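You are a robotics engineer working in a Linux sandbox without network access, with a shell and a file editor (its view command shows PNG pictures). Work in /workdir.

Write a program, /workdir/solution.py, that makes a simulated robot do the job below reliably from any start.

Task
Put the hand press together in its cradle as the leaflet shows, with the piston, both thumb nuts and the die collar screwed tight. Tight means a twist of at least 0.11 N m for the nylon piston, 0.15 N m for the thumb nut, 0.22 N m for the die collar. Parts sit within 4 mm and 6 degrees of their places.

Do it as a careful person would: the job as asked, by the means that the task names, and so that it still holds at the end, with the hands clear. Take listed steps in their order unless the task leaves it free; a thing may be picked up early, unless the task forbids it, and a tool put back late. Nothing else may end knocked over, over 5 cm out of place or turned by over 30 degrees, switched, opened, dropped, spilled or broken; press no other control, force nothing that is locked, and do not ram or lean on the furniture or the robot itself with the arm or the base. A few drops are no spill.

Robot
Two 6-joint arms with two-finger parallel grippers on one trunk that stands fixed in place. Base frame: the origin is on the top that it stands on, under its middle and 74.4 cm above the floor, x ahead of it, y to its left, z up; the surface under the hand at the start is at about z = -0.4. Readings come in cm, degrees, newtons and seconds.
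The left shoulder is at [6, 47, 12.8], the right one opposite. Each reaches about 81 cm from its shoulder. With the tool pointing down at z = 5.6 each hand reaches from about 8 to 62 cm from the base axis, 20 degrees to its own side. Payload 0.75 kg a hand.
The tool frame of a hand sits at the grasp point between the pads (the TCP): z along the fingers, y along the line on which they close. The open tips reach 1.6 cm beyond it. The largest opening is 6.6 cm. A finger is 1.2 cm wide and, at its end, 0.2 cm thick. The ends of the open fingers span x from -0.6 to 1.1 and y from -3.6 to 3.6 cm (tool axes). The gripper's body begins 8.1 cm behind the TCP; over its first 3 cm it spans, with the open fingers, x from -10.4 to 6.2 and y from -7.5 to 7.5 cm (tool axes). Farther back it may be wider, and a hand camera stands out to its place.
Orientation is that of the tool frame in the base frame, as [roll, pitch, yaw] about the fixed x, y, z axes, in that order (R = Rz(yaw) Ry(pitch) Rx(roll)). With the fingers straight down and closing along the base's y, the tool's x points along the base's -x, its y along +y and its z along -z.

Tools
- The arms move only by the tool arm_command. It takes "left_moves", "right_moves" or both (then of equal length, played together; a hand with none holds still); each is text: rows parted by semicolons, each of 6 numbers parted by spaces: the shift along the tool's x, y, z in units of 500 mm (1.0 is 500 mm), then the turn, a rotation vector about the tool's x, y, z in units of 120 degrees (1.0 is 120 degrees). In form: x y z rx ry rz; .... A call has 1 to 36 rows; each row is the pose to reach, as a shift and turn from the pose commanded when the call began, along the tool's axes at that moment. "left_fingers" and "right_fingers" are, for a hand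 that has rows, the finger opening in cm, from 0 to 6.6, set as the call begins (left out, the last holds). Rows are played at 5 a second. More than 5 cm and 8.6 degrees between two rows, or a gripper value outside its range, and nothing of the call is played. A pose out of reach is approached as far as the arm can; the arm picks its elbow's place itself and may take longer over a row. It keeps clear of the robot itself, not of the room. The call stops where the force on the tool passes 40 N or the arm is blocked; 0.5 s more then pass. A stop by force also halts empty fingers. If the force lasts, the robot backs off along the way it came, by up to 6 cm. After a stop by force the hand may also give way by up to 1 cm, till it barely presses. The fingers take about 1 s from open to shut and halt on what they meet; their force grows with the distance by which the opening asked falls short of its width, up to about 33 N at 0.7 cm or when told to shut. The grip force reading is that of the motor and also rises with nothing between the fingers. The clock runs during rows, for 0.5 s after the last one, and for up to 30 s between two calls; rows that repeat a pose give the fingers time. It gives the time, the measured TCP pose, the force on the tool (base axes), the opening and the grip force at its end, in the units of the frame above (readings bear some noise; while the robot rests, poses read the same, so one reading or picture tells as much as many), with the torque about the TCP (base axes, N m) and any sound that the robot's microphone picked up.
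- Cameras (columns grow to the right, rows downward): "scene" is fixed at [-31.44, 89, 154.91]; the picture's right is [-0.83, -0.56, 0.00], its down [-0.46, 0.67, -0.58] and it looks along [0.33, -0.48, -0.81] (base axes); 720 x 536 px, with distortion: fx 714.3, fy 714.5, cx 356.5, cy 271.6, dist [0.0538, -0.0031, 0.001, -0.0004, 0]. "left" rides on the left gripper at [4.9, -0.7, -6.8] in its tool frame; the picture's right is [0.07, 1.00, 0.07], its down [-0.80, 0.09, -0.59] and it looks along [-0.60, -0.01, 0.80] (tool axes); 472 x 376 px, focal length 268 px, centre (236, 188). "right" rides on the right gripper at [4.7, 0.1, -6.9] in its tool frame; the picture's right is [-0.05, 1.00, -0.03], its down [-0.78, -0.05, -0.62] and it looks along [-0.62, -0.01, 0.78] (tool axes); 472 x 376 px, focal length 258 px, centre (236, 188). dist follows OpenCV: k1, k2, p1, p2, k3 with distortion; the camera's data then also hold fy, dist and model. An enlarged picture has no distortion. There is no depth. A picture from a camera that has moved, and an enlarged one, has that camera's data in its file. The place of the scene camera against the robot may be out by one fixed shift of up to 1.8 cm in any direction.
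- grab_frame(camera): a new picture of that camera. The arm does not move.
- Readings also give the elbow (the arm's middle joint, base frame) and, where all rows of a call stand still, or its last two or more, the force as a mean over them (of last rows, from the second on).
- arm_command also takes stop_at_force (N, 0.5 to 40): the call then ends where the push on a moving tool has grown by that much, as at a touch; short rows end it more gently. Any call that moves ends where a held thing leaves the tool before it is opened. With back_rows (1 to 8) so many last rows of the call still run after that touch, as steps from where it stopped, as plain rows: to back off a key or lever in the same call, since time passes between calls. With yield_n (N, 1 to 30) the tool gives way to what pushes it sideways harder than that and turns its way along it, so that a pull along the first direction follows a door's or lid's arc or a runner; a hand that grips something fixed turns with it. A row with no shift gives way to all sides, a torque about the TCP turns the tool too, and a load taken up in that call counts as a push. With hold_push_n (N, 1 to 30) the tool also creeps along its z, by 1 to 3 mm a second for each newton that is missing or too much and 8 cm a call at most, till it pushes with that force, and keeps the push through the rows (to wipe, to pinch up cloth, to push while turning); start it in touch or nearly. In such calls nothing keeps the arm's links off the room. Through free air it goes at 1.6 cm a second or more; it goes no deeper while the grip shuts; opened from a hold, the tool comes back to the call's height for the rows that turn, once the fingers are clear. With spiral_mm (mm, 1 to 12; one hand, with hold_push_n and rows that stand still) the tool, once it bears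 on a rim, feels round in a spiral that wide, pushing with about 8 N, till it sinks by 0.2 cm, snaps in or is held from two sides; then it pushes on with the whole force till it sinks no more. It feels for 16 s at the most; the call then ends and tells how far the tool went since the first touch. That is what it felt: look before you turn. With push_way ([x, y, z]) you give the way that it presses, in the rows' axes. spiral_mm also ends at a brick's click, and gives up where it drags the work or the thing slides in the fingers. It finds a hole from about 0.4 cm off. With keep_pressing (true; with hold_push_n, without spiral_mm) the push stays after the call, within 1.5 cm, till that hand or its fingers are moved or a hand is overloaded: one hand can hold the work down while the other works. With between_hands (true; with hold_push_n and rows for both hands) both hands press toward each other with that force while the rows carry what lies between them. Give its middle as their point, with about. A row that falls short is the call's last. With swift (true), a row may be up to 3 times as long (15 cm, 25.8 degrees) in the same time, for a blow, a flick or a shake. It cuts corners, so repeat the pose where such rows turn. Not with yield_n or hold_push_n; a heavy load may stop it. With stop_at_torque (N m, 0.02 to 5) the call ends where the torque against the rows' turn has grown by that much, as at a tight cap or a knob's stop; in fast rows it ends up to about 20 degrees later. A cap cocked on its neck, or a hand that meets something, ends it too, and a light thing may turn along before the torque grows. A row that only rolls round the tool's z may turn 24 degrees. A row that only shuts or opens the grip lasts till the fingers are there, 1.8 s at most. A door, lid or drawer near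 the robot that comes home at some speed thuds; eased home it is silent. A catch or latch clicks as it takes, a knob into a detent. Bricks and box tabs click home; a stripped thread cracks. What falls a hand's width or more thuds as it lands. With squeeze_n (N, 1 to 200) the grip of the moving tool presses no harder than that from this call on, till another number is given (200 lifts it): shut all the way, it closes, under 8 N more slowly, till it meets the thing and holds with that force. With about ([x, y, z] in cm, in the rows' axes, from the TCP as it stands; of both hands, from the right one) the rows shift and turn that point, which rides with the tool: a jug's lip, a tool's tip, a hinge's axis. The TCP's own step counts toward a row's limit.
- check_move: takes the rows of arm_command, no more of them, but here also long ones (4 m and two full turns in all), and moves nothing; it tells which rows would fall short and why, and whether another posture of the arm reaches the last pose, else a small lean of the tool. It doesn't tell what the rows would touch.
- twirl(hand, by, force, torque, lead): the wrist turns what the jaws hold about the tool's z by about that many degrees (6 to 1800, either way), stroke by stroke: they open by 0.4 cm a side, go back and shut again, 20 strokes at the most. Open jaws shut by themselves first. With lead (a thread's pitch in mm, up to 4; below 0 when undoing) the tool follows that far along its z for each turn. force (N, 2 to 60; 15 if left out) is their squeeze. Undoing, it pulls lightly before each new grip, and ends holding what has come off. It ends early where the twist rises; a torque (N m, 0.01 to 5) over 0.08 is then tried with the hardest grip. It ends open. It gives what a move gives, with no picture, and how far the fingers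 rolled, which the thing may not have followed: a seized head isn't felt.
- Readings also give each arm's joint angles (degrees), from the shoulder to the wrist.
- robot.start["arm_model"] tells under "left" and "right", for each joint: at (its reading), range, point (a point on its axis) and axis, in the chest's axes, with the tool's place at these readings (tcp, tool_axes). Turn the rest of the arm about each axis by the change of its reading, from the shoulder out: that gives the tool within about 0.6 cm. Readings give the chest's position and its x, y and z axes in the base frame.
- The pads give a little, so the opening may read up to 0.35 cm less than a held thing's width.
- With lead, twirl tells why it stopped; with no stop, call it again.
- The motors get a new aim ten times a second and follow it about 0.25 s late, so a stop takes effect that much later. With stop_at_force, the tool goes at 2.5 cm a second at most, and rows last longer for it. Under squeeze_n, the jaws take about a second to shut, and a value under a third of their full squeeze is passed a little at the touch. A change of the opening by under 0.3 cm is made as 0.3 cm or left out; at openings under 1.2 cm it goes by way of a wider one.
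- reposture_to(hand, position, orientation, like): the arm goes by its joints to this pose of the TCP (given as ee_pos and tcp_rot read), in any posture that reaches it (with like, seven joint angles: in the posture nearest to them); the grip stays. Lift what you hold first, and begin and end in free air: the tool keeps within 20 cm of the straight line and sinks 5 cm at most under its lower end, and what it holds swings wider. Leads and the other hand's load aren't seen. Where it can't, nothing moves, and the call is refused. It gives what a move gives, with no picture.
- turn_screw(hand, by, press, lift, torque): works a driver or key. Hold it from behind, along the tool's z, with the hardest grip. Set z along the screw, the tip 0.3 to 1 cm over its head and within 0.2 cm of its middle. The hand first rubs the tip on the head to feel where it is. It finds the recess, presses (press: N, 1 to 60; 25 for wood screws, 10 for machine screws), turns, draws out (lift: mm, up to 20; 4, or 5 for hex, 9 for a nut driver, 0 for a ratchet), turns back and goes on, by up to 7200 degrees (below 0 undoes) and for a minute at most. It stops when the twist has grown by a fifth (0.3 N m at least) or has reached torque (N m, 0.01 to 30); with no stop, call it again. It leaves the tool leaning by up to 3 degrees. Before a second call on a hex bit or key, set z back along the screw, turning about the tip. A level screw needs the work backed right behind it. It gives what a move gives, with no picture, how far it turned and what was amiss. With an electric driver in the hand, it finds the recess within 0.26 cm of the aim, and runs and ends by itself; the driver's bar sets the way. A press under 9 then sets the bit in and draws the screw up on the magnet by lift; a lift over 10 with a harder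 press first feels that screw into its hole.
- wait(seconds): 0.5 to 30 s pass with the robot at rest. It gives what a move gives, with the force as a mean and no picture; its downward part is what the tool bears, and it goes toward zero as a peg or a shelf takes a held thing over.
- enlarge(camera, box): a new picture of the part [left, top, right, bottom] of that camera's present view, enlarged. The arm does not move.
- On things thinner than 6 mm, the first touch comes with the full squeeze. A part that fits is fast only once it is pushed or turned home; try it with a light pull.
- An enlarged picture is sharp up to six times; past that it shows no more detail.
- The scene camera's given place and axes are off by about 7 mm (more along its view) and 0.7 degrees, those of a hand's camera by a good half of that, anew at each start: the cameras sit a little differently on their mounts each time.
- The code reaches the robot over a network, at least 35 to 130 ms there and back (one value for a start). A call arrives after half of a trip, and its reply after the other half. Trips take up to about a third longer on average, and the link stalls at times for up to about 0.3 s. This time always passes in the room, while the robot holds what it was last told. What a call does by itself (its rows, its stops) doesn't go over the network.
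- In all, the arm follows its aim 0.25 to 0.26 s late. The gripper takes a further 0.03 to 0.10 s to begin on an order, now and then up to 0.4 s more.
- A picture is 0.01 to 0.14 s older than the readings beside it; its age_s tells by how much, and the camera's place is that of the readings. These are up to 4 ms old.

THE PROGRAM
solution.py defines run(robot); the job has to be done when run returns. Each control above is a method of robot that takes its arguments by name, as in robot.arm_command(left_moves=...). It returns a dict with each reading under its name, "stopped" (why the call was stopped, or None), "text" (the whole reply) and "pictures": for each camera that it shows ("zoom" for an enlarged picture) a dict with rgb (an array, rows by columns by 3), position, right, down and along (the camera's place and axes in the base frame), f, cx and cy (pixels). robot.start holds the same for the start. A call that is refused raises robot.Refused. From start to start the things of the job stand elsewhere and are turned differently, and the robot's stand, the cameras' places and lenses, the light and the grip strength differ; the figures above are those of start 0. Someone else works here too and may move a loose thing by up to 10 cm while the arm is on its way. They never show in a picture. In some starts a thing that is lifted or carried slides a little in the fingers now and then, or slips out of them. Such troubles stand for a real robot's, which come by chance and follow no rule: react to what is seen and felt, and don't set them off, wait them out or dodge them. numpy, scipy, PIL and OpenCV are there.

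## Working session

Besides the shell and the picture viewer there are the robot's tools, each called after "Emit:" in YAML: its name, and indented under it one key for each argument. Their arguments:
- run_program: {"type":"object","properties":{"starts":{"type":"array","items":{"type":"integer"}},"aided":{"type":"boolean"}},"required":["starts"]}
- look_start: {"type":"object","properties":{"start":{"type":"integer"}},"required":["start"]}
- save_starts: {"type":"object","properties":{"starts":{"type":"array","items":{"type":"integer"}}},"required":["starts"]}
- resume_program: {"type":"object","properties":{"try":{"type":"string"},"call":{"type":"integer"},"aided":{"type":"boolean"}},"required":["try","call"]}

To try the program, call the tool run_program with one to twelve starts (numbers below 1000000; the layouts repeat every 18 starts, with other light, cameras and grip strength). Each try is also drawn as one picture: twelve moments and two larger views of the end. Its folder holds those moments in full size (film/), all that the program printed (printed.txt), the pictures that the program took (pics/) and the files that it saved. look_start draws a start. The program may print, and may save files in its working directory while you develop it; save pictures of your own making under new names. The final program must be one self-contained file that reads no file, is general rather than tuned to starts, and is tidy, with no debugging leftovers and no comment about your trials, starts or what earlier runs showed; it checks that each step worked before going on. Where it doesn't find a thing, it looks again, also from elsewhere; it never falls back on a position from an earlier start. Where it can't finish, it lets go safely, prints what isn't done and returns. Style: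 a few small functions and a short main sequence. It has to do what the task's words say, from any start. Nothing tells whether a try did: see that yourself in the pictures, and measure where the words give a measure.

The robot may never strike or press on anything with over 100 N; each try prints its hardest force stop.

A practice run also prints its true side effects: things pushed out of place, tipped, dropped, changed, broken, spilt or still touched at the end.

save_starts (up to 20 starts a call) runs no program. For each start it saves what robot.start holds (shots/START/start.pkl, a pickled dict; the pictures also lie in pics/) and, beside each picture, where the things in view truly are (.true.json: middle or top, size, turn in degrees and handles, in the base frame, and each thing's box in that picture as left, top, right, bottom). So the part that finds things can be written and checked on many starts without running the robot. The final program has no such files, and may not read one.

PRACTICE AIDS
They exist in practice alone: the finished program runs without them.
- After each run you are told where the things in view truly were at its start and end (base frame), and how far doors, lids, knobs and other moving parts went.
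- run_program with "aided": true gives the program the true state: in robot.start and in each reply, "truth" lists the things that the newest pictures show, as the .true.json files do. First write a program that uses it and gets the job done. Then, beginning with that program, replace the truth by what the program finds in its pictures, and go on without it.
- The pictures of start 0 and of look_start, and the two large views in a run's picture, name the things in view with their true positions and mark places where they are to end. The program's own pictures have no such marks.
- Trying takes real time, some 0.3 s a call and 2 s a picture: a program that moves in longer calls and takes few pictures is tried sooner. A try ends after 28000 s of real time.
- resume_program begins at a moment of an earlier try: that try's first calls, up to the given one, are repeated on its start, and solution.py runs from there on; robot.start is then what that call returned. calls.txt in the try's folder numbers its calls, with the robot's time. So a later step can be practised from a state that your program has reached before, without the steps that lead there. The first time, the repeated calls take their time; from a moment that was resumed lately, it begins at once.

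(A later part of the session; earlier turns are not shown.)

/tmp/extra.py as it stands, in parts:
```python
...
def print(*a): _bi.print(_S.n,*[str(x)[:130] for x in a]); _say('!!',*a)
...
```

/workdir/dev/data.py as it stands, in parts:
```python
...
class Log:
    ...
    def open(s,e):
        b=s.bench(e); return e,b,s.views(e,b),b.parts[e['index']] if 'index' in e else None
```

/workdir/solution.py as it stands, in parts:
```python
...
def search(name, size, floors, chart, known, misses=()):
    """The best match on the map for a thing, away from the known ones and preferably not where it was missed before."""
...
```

```bash
cd /workdir && cat > /tmp/pist.py <<'E'
import glob,re,cv2,numpy as np
out=[]
for run in ['066_start%d'%s for s in range(370,375)]+['067_start%d'%s for s in range(375,380)]:
    L=[l.split() for l in open(f'runs/{run}/calls.txt') if len(l.split())>=4]
    t=np.array([float(l[1]) for l in L]); name=[l[3] for l in L]; dt=np.r_[0,np.diff(t)]
    fs=sorted((int(re.search(r'(\d+)_zoom',f).group(1)),f) for f in glob.glob(f'runs/{run}/pics/*_zoom.png'))
    short=[name[i]=='arm_command' and dt[i]<1.25 for i in range(len(L))]
    hits=[]
    for i in range(len(L)-10):
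        if all(short[i:i+4]) and name[i+4]=='arm_command' and not short[i+4] and all(short[i+5:i+8]):
            if hits and t[i]-t[hits[-1]]<70: hits[-1]=i
            else: hits.append(i)
    print(run,[round(t[i]) for i in hits])
    k=sum(n=='enlarge' for n in name[:hits[0]])
    for j in (k,k+1):
        im=cv2.resize(cv2.imread(fs[j][1]),(320,256),interpolation=cv2.INTER_AREA); cv2.putText(im,run[-3:]+' #%d'%fs[j][0],(5,22),0,.7,(0,255,0),2); out.append(im)
cv2.imwrite('/tmp/pist.png',np.vstack([np.hstack(out[i:i+4]) for i in range(0,20,4)]))
E
python3 /tmp/pist.py; cmp solution.py dev/solution_066.py && echo unchanged; grep -n -E "open\(|pickle|imread|imwrite|truth" solution.py; head -20 solution.py
```

```text
066_start370 [697, 1290, 1609, 2238, 2342, 2832]
066_start371 [589, 1461, 1926, 2214, 2328]
066_start372 [341, 694, 783, 971, 1811, 2657]
066_start373 [611, 997, 1488, 2020, 2096, 2637]
066_start374 [244, 692, 1885, 1959, 2253, 2342]
067_start375 [611, 1550, 1969, 2044, 2339]
067_start376 [526, 1077, 1325, 1738, 2044]
067_start377 [234, 776, 1759, 2373, 2456, 3224]
067_start378 [573, 1828, 1920, 2119, 2233]
067_start379 [668, 1766, 2080, 2319, 2411, 3096]
unchanged
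"""Puts the hand press together in its cradle.

Lengths are in cm and angles in degrees; a pose is a 4 x 4 matrix in the base frame.
The arms first calibrate themselves on pictures of the bench. Every part is then found,
and measured again in the hand, by fitting its edges to the hand cameras' pictures.
"""
import copy
import itertools

import cv2
import numpy as np
from numpy.linalg import inv, norm
from scipy.ndimage import map_coordinates
from scipy.optimize import least_squares
from scipy.spatial import ConvexHull
from scipy.spatial.transform import Rotation

UP = np.array([0.0, 0.0, 1.0])
DOWN = np.diag([-1.0, 1.0, -1.0])
```

View /tmp/pist.png

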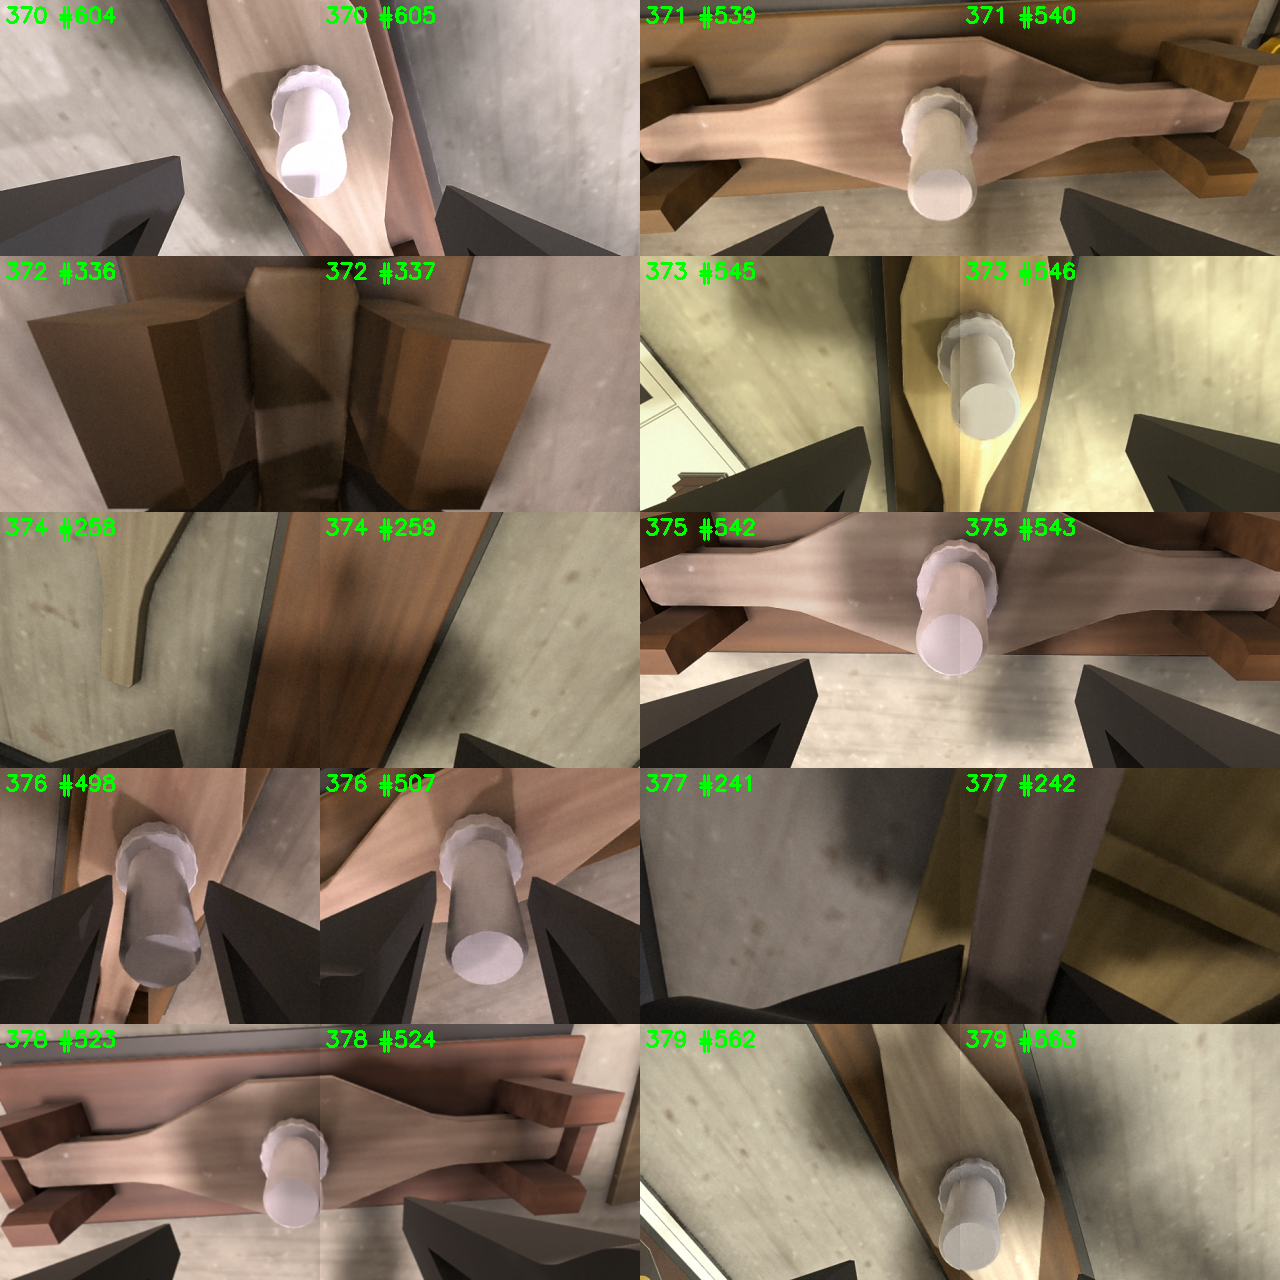

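```bash
cd /workdir && python3 - <<'E'
import glob,re,cv2,numpy as np
out=[]
for run,T in (('066_start372',783),('066_start374',692),('067_start377',776)):
    L=[l.split() for l in open(f'runs/{run}/calls.txt') if len(l.split())>=4]
    fs=sorted((int(re.search(r'(\d+)_zoom',f).group(1)),f) for f in glob.glob(f'runs/{run}/pics/*_zoom.png'))
    k=sum(l[3]=='enlarge' and float(l[1])<T+2 for l in L)
    for j in (k,k+1):
        im=cv2.resize(cv2.imread(fs[j][1]),(320,256),interpolation=cv2.INTER_AREA); cv2.putText(im,run[-3:]+' #%d'%fs[j][0],(5,22),0,.7,(0,255,0),2); out.append(im)
cv2.imwrite('/tmp/pist2.png',np.vstack([np.hstack(out[i:i+2]) for i in range(0,6,2)]))
E
```

```text
(no output)
```

View /tmp/pist2.png

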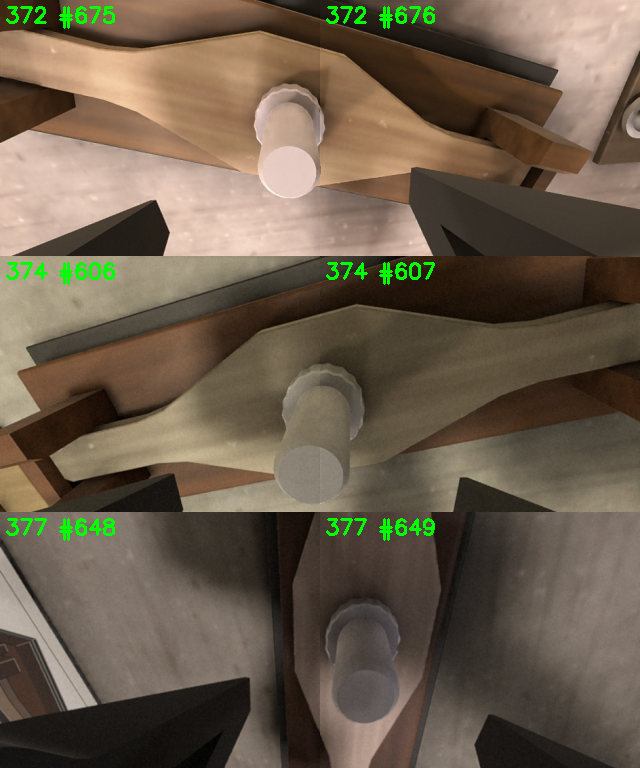

